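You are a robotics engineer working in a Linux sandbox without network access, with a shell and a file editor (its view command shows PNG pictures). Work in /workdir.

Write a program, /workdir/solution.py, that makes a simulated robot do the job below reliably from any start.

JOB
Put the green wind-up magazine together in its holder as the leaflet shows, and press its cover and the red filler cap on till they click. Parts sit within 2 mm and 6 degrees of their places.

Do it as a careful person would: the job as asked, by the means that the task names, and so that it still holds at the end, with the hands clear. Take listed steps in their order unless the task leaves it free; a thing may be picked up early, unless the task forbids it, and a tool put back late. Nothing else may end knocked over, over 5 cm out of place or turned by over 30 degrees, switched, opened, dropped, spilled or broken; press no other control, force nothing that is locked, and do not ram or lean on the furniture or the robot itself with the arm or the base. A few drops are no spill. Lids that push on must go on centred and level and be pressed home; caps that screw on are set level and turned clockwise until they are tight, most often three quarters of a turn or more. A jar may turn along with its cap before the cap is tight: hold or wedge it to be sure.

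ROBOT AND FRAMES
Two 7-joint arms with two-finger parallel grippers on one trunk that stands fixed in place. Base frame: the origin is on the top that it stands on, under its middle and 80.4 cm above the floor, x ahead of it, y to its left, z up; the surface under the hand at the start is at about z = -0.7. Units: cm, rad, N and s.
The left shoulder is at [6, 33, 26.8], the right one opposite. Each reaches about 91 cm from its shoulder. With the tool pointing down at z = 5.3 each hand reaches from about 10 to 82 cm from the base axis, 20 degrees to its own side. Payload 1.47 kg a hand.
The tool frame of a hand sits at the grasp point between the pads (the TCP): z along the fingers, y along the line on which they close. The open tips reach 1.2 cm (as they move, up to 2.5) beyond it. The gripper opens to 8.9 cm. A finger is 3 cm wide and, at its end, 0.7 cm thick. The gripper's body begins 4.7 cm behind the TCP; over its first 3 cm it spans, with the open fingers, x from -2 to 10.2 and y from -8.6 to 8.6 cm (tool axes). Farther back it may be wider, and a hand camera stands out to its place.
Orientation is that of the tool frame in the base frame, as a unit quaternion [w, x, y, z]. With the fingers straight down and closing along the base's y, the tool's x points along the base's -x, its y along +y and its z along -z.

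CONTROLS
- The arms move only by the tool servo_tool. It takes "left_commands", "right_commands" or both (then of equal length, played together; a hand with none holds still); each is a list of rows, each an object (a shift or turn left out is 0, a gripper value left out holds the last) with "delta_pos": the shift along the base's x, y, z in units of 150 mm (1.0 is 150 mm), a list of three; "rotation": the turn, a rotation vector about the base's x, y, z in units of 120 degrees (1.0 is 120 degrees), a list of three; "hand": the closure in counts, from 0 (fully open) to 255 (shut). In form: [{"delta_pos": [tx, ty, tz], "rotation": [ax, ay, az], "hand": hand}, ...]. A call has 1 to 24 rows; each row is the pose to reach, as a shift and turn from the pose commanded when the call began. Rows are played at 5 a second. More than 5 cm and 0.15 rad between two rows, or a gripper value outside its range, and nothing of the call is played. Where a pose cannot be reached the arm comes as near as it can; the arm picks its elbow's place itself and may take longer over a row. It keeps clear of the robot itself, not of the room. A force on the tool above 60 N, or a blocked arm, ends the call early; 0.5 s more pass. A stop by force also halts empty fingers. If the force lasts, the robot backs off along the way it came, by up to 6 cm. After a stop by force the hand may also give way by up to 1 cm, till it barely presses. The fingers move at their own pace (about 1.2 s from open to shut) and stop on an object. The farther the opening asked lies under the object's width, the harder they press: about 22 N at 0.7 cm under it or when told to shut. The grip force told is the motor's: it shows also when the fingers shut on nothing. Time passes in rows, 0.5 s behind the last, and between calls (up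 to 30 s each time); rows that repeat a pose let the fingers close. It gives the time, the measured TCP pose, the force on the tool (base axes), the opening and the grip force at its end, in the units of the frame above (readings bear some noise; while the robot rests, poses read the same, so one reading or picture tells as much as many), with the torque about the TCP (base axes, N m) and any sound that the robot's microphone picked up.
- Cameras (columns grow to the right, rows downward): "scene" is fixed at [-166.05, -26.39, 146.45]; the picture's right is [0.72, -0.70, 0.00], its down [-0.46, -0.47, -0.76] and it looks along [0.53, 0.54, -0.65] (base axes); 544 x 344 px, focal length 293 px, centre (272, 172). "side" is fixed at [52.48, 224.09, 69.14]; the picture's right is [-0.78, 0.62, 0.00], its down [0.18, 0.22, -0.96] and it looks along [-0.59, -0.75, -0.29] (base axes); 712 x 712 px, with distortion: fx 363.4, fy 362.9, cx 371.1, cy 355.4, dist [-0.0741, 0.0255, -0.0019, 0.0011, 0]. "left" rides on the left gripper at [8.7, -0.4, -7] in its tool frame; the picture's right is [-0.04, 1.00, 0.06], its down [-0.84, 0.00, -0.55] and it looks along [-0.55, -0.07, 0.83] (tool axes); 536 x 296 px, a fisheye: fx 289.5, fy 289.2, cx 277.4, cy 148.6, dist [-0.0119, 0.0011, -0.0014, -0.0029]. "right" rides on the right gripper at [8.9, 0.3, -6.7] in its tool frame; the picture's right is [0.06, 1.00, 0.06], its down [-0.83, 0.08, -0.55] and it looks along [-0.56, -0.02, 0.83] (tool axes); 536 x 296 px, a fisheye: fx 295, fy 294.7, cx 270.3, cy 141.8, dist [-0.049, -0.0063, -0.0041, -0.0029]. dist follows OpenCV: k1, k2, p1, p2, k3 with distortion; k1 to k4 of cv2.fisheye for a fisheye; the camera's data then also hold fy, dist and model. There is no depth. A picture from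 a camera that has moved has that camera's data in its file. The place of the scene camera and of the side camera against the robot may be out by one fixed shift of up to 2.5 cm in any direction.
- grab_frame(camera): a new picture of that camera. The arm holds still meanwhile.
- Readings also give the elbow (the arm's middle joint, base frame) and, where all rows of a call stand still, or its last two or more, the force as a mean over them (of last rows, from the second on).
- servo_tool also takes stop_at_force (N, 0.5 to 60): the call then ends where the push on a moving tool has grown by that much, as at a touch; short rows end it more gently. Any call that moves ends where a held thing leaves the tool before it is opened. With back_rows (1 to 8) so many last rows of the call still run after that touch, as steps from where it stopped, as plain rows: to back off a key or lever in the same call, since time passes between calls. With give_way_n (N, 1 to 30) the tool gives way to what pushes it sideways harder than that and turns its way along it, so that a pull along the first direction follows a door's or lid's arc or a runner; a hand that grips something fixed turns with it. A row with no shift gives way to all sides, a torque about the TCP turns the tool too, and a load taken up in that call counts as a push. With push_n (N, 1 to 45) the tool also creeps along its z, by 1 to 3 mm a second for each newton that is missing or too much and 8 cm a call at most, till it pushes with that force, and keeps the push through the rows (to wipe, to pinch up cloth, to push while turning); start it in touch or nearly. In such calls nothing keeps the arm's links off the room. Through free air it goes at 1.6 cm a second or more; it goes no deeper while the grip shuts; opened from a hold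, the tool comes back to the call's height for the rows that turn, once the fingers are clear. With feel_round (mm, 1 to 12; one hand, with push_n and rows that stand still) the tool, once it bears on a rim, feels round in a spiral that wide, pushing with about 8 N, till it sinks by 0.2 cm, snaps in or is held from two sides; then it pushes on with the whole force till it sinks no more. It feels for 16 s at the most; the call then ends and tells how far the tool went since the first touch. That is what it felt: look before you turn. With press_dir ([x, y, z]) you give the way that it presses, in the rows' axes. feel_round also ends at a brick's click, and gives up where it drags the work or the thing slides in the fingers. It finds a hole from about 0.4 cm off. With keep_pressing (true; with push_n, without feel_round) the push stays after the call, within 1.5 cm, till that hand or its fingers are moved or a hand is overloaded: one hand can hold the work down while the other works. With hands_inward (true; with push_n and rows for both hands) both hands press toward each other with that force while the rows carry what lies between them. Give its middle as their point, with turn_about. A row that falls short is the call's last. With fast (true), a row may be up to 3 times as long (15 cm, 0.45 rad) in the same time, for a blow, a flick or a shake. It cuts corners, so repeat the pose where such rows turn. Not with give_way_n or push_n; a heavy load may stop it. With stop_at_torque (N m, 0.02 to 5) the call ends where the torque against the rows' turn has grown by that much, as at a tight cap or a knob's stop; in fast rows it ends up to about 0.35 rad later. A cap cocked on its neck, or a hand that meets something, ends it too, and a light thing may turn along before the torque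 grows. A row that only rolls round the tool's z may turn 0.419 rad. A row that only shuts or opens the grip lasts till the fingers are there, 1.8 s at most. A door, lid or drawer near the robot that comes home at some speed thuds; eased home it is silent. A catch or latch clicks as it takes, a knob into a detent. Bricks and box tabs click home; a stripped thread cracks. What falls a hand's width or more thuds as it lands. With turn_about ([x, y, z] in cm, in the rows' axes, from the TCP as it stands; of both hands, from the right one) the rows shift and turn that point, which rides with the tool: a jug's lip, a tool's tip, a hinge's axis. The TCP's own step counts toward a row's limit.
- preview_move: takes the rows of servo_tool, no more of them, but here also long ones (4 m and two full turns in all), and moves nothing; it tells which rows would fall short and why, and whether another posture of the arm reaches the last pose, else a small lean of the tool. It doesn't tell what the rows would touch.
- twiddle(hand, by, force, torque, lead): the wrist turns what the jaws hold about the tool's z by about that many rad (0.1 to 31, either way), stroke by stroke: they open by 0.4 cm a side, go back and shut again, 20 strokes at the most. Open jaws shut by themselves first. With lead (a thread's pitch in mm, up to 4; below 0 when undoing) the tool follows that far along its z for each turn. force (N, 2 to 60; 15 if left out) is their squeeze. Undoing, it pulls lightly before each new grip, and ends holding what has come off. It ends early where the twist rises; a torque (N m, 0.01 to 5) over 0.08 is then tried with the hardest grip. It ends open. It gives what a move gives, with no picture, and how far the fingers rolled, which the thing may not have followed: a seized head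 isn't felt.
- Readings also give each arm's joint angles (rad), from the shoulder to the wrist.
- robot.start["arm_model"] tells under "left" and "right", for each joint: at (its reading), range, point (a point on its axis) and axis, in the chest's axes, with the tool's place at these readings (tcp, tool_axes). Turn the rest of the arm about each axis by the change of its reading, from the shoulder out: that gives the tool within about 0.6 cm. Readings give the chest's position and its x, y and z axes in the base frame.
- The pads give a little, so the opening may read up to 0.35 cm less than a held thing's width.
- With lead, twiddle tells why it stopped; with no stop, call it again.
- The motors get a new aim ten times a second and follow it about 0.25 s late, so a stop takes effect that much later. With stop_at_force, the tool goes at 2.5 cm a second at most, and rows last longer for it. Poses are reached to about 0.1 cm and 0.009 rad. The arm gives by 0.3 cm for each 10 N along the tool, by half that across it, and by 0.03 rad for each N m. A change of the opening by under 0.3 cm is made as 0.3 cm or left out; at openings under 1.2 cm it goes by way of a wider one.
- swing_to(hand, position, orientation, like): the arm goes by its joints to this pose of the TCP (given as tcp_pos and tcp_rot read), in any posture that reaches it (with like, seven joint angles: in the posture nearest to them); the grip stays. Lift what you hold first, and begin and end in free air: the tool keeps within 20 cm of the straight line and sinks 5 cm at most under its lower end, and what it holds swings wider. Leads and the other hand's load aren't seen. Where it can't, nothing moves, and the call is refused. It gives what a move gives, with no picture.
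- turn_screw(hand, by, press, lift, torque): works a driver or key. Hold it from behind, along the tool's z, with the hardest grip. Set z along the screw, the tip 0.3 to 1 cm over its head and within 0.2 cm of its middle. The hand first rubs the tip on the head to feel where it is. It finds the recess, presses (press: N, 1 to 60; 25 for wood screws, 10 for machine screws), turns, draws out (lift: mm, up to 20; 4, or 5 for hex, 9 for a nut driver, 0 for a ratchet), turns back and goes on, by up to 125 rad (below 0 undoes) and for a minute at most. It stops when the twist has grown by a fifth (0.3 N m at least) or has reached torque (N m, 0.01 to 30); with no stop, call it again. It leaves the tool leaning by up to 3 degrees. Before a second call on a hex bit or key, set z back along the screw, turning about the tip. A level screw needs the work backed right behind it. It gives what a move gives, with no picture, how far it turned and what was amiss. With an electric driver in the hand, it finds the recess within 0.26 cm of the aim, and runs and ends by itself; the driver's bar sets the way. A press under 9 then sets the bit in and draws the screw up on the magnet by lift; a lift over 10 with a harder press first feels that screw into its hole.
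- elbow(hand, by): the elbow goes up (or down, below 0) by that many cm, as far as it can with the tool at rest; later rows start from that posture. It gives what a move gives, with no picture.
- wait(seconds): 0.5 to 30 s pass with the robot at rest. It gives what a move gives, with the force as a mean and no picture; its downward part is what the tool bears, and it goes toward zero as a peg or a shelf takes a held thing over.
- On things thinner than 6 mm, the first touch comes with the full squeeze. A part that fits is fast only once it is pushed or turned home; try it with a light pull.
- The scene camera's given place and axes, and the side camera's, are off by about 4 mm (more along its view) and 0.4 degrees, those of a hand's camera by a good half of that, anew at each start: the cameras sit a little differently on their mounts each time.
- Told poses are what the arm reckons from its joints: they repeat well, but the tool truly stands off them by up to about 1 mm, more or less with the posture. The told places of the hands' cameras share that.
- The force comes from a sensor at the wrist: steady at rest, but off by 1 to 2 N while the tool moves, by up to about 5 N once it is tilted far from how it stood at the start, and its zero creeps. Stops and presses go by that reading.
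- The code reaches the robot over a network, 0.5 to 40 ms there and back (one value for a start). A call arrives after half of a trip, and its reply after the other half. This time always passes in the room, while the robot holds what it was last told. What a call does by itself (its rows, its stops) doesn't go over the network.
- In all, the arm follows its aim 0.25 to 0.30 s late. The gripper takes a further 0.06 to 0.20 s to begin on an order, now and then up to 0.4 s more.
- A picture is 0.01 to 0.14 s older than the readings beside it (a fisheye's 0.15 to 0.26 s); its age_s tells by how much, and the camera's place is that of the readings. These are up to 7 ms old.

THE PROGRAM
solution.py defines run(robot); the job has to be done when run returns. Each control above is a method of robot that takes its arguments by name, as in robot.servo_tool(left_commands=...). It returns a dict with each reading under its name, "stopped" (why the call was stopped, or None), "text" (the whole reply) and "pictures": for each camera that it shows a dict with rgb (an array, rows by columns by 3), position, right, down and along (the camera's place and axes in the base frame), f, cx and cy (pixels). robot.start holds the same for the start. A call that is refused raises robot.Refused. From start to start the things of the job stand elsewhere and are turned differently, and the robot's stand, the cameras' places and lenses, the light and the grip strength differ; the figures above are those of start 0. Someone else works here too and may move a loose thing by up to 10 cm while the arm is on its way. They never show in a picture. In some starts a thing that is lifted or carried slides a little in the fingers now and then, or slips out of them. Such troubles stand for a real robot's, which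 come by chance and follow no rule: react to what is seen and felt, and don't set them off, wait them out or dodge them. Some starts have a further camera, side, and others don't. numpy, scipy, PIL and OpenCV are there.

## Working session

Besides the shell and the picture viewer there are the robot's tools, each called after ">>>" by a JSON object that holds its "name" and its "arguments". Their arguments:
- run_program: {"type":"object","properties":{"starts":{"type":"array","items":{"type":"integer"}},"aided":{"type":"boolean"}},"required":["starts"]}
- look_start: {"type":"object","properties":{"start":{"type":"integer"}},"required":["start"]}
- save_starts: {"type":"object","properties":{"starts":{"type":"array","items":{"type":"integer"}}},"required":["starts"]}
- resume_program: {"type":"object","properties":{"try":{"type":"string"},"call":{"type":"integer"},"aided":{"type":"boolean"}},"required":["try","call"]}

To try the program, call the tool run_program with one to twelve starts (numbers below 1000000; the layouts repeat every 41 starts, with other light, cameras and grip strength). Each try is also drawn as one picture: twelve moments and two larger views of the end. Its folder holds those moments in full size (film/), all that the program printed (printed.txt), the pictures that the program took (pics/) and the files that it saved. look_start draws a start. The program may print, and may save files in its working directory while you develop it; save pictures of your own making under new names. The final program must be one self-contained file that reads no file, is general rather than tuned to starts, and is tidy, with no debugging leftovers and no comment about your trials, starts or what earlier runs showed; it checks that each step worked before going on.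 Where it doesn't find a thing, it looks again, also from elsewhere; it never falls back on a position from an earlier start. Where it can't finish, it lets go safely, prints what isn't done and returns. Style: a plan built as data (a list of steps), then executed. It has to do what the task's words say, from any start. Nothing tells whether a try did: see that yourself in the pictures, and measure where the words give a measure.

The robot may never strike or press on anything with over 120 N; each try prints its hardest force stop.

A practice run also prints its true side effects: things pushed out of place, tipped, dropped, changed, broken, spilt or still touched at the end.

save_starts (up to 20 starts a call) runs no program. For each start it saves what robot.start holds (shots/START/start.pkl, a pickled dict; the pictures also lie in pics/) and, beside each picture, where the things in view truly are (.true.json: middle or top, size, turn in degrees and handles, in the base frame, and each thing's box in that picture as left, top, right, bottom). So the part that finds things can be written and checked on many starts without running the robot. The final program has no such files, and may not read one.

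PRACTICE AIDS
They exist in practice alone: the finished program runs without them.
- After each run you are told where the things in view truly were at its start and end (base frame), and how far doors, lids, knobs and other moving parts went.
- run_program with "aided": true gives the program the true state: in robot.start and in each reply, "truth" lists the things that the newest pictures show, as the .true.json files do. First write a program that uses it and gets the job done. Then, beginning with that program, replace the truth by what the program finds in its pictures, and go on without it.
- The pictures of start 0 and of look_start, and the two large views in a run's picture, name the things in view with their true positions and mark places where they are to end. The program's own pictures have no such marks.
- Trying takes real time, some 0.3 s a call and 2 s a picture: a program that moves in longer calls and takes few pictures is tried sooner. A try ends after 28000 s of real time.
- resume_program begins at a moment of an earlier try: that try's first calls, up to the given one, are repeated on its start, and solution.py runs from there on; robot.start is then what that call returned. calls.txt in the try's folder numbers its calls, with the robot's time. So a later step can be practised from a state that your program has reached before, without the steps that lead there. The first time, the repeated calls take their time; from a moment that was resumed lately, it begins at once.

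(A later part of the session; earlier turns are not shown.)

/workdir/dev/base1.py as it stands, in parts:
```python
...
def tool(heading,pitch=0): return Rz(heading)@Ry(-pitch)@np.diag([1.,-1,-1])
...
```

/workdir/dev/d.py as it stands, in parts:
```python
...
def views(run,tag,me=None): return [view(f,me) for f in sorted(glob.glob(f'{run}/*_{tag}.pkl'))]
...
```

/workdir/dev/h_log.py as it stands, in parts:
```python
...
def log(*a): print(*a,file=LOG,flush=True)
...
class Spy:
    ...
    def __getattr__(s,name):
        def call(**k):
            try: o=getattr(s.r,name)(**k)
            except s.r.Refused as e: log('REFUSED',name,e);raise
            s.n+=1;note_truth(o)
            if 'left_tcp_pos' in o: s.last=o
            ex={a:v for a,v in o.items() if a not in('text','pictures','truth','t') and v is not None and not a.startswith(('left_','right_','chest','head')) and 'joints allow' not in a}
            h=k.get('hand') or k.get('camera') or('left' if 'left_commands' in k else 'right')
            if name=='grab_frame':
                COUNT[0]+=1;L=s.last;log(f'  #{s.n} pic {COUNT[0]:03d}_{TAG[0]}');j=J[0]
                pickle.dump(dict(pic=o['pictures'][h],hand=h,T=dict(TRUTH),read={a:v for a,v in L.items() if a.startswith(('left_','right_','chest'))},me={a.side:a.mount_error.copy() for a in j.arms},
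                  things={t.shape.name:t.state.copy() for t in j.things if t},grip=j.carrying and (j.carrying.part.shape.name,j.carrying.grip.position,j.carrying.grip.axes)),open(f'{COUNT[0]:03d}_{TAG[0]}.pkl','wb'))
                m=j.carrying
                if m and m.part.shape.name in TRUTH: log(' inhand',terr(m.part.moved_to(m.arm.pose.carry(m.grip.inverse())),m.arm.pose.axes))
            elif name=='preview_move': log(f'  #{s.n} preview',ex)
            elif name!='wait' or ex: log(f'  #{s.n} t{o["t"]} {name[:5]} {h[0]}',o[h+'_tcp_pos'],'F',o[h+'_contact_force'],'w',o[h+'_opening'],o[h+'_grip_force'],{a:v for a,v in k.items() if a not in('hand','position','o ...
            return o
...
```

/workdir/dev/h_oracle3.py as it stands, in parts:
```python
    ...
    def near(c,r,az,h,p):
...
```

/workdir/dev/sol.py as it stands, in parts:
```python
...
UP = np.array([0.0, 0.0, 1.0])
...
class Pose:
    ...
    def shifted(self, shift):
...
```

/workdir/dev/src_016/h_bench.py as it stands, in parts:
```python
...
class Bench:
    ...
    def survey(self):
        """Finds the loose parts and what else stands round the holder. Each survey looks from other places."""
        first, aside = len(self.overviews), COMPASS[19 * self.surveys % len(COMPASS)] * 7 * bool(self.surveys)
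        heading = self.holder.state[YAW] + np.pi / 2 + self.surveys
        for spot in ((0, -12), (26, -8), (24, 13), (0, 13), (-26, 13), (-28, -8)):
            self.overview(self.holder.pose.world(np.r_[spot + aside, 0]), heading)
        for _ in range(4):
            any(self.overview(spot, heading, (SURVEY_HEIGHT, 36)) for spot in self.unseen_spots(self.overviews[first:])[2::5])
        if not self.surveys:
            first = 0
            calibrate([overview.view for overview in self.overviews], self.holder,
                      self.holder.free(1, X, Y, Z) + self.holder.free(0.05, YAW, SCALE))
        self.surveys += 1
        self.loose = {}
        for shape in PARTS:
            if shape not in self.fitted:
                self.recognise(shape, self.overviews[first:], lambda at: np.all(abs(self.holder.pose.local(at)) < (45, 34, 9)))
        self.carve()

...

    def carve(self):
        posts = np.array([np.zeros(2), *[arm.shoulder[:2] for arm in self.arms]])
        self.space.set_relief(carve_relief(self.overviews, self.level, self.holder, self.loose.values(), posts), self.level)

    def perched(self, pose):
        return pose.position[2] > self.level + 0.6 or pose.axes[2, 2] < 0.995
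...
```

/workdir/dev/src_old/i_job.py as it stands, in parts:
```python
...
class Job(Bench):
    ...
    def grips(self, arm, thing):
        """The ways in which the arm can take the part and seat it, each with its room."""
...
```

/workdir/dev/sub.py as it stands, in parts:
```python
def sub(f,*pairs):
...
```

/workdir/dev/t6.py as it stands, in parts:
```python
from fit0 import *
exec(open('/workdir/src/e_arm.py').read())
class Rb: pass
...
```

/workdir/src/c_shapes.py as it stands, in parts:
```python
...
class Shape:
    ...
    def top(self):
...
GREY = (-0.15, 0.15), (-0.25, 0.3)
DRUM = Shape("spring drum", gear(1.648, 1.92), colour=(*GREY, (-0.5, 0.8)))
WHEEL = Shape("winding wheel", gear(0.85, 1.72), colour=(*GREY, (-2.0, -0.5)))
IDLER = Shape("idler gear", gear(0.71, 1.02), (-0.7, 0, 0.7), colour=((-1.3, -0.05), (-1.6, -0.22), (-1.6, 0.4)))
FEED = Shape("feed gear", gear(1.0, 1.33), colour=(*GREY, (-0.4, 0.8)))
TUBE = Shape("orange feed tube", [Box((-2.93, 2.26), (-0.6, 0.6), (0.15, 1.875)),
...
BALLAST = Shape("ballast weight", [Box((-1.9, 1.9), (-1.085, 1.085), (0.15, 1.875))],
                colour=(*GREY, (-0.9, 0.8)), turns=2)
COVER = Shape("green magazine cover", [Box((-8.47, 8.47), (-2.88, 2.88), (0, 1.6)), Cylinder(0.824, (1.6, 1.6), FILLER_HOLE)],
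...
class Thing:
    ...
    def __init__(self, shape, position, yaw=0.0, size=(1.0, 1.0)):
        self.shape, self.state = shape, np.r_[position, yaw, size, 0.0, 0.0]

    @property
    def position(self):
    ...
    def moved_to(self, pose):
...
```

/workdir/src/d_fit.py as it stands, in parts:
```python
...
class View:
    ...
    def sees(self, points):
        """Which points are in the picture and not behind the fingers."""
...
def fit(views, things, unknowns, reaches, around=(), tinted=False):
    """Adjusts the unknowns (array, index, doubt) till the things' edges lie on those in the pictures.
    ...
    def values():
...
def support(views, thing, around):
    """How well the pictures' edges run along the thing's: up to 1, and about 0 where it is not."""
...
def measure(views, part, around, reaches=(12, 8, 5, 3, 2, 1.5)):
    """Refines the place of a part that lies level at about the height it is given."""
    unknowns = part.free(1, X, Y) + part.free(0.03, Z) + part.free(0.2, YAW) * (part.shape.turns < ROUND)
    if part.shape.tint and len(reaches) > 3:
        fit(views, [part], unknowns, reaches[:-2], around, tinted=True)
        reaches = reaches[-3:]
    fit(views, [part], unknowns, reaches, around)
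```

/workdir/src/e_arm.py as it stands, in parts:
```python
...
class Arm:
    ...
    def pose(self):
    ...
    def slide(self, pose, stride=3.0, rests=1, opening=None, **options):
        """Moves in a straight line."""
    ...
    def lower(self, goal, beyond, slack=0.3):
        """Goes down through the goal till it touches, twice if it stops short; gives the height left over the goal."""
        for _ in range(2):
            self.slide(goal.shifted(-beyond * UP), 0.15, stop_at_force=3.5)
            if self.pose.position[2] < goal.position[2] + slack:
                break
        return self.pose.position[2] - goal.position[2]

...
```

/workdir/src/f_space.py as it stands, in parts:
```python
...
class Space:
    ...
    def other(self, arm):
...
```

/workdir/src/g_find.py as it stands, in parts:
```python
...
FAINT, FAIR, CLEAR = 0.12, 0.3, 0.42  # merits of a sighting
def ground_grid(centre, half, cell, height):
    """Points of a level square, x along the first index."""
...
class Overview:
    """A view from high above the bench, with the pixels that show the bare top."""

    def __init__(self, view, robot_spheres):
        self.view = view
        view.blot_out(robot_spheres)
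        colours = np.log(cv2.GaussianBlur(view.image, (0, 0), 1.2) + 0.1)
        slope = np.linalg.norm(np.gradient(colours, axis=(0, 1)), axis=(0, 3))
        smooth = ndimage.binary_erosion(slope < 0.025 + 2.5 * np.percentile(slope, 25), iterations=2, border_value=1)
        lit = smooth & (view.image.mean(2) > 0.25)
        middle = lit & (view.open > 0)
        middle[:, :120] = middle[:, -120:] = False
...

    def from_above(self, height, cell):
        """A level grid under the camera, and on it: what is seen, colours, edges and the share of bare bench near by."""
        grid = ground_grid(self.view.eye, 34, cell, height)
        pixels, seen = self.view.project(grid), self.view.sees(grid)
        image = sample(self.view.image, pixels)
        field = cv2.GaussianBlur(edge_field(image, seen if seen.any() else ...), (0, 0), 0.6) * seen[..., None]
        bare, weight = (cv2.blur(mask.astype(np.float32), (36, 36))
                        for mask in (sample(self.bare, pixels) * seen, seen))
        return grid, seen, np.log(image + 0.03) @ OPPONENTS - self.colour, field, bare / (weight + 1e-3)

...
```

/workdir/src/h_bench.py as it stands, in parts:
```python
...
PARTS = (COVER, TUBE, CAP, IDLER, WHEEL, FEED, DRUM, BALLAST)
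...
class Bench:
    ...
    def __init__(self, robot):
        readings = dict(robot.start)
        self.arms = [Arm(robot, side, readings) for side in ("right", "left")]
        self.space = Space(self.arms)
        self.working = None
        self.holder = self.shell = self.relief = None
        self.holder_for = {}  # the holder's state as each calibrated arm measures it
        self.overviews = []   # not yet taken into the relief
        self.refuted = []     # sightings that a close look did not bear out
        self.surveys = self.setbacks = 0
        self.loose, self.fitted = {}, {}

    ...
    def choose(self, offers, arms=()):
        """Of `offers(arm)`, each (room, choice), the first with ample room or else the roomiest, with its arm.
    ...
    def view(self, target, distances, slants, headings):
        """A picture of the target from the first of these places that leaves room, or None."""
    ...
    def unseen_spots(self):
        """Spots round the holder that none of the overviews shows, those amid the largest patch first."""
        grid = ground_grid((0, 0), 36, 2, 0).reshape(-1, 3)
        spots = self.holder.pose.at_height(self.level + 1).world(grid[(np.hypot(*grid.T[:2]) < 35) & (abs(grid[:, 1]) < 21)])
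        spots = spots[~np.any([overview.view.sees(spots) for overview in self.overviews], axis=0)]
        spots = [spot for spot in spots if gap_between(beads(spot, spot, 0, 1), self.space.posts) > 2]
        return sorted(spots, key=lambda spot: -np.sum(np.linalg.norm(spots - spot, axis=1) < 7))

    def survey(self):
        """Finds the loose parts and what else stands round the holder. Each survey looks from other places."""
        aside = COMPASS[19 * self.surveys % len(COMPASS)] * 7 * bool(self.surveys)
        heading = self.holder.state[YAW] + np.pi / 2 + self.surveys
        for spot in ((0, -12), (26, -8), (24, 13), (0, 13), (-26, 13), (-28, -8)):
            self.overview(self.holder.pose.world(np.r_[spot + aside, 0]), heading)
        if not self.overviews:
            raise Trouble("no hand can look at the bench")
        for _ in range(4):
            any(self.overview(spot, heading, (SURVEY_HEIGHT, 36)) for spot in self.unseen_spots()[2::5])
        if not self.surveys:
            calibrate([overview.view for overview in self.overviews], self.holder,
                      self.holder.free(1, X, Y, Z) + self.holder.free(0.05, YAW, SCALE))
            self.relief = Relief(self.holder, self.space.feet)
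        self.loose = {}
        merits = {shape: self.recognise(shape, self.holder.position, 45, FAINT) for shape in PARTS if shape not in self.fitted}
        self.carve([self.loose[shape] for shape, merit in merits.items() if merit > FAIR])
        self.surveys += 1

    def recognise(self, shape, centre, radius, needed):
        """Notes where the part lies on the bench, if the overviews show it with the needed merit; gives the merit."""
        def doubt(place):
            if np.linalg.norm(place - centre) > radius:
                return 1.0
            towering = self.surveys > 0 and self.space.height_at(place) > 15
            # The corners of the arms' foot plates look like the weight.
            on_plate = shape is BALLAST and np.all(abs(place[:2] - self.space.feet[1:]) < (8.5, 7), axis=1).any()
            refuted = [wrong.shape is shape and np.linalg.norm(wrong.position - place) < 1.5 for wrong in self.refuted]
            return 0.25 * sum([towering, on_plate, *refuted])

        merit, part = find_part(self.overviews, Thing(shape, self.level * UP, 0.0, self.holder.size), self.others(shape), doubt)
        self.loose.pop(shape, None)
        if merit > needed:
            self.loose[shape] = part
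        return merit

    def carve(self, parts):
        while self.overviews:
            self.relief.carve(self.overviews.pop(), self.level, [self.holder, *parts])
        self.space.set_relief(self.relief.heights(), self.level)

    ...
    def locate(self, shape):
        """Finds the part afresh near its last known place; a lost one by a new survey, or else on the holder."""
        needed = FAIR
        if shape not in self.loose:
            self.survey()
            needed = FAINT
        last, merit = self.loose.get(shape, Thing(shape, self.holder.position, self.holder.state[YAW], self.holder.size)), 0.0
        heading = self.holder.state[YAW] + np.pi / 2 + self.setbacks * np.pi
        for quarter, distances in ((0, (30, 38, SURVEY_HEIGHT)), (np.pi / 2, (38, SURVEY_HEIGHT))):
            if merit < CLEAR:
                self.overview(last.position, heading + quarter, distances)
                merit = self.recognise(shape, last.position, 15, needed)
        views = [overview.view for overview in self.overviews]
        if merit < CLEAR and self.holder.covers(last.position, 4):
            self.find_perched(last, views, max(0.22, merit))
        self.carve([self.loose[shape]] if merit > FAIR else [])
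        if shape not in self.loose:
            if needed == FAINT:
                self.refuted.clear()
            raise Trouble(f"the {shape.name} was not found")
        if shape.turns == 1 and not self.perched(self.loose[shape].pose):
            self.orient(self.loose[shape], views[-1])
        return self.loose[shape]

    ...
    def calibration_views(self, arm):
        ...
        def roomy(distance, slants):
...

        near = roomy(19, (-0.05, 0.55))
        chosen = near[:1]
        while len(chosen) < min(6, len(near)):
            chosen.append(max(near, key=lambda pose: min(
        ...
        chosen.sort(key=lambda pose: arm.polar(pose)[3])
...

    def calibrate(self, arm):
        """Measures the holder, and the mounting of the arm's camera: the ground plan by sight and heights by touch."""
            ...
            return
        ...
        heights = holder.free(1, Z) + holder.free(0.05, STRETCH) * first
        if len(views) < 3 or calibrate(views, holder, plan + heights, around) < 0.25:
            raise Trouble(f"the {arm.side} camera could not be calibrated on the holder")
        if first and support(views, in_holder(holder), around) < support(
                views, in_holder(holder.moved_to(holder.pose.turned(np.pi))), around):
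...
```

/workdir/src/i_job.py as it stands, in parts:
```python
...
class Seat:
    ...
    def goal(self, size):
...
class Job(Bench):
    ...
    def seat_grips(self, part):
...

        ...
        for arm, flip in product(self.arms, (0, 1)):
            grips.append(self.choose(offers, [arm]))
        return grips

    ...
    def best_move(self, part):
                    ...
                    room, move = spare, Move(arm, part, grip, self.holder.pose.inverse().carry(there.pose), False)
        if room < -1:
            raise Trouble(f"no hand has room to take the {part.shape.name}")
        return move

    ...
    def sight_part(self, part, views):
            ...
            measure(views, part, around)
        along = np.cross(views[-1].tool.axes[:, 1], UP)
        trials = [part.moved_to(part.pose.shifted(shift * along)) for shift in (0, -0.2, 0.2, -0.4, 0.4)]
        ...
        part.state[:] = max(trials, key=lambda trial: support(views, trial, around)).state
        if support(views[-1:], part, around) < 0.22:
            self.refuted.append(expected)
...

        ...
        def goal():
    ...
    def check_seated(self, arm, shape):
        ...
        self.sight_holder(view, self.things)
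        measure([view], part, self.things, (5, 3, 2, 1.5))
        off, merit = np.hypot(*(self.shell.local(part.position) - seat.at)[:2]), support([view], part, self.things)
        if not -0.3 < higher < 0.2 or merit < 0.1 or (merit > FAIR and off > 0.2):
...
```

View /workdir/dev/c.png

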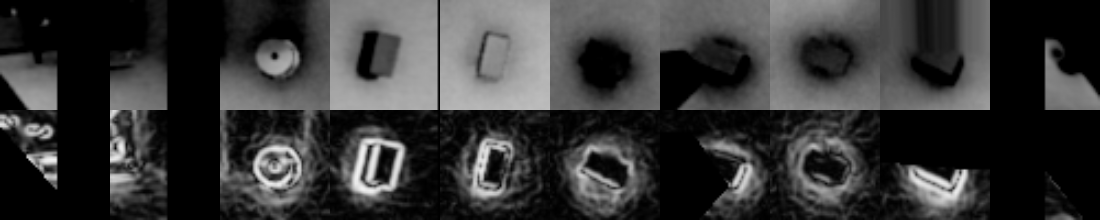

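```bash
cd /workdir/dev && grep -B3 "allow_for_slide" ../runs/018_start74/log.txt | cut -c1-100; python - <<'E'
from sub import sub
sub('src/c_shapes.py',"colour=(*GREY, (-0.5, 0.8))","colour=(*GREY, (-0.8, 0.8))","colour=(*GREY, (-0.4, 0.8))","colour=(*GREY, (-0.6, 0.8))","colour=(*GREY, (-0.9, 0.8))","colour=(*GREY, (-1.1, 0.8))",
"np.r_[position, yaw, size, 0.0, 0.0]\n","np.r_[position, yaw, size, 0.0, 0.0]\n        self.merit = 0.0  # how clearly it was sighted\n")
sub('src/d_fit.py',"    fit(views, [part], unknowns, reaches, around)",'''    fit(views, [part], unknowns, reaches, around)


def refine(views, part, around):
    """Measures a part from several first guesses, since its upper and lower edges may be taken for each other."""
    along = np.cross(views[-1].tool.axes[:, 1], UP)
    trials = [part.moved_to(part.pose.shifted(shift * along)) for shift in (0, -0.2, 0.2, -0.4, 0.4)]
    for trial in trials:
        measure(views, trial, around, (3, 2, 1.5))
    part.state[:] = max(trials, key=lambda trial: support(views, trial, around)).state''')
sub('src/e_arm.py','''        for _ in range(2):
            self.slide(goal.shifted(-beyond * UP), 0.15, stop_at_force=3.5)
            if self.pose.position[2] < goal.position[2] + slack:
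''','''        opening = self.opening
        for _ in range(2):
            self.slide(goal.shifted(-beyond * UP), 0.15, stop_at_force=3.5)
            if self.pose.position[2] < goal.position[2] + slack or self.opening < opening - 0.3:
''')
sub('src/g_find.py',"    def from_above(",'''    def shows(self, points):
        return self.view.sees(points) & np.all(abs(points - self.view.eye)[:, :2] < self.SPAN - 3, axis=1)

    def from_above(''',"ground_grid(self.view.eye, 34,","ground_grid(self.view.eye, self.SPAN,",
'''the bare top."""
''','''the bare top."""
    SPAN = 36  # how far to either side of the camera it is searched
''')
sub('src/h_bench.py',"overview.view.sees(spots)","overview.shows(spots)",
('''        self.loose = {}
        merits =''',"        self.surveys += 1"),'''        # Every third survey starts afresh, in case one part has been taken for another.
        self.loose = {shape: part for shape, part in self.loose.items() if part.merit > CLEAR and self.surveys % 3}
        for shape in PARTS:
            if shape not in self.fitted and shape not in self.loose:
                self.recognise(shape, self.holder.position, 45, FAINT)
        self.carve()
''',
"            self.loose[shape] = part\n        return merit","            self.loose[shape], part.merit = part, merit\n        return merit",
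('''    def carve(self, parts):''',"        self.space.set_relief"),'''    def carve(self):
        kit = [self.holder, *[part for part in self.loose.values() if part.merit > FAIR]]
        while self.overviews:
            self.relief.carve(self.overviews.pop(), self.level, kit)
''',
"self.carve([self.loose[shape]] if merit > FAIR else [])","self.carve()",
"        self.overviews = []   #","        self.too_far = None   # an arm that cannot look at the holder from enough sides to work in it\n        self.overviews = []   #",
"        chosen = near[:1]\n","        if len(near) < 8:\n            near += roomy(27, (0.55, 0.8))\n        chosen = near[:1]\n",
"        if len(views) < 3 or calibrate(views, holder, plan + heights, around) < 0.25:\n","        if len(views) < 3 or calibrate(views, holder, plan + heights, around) < 0.25:\n            self.too_far = arm\n")
sub('src/i_job.py',('''        along = np.cross(views[-1]''',"        if support(views[-1:]"),"        refine(views, part, around)\n",
"        measure([view], part, self.things, (5, 3, 2, 1.5))\n","        refine([view], part, self.things)\n",
"            grips.append(self.choose(offers, [arm]))\n","            if arm is not self.too_far:\n                grips.append(self.choose(offers, [arm]))\n",
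"        if room < -1:\n            raise","        if room < -1:\n            self.too_far = None\n            raise")
sub('dev/h_log.py',"log('REFUSED',name,e);raise","log('REFUSED',name,e);pickle.dump((k,{a:v for a,v in s.last.items() if a.startswith(('left_','right_'))}),open('refused.p','ab'));raise")
E
./build.sh dev/h_log.py
```

```text
  #246 t343.6 swing r [20.74, 12.19, 7.28] F [0.2, -0.1, -0.1] w 1.92 22.7  
  #248 pic 044_feed
 inhand true -0.04,0.02,-0.28
allow_for_slide 0.85 (0.0s)
1766 solution.py
```

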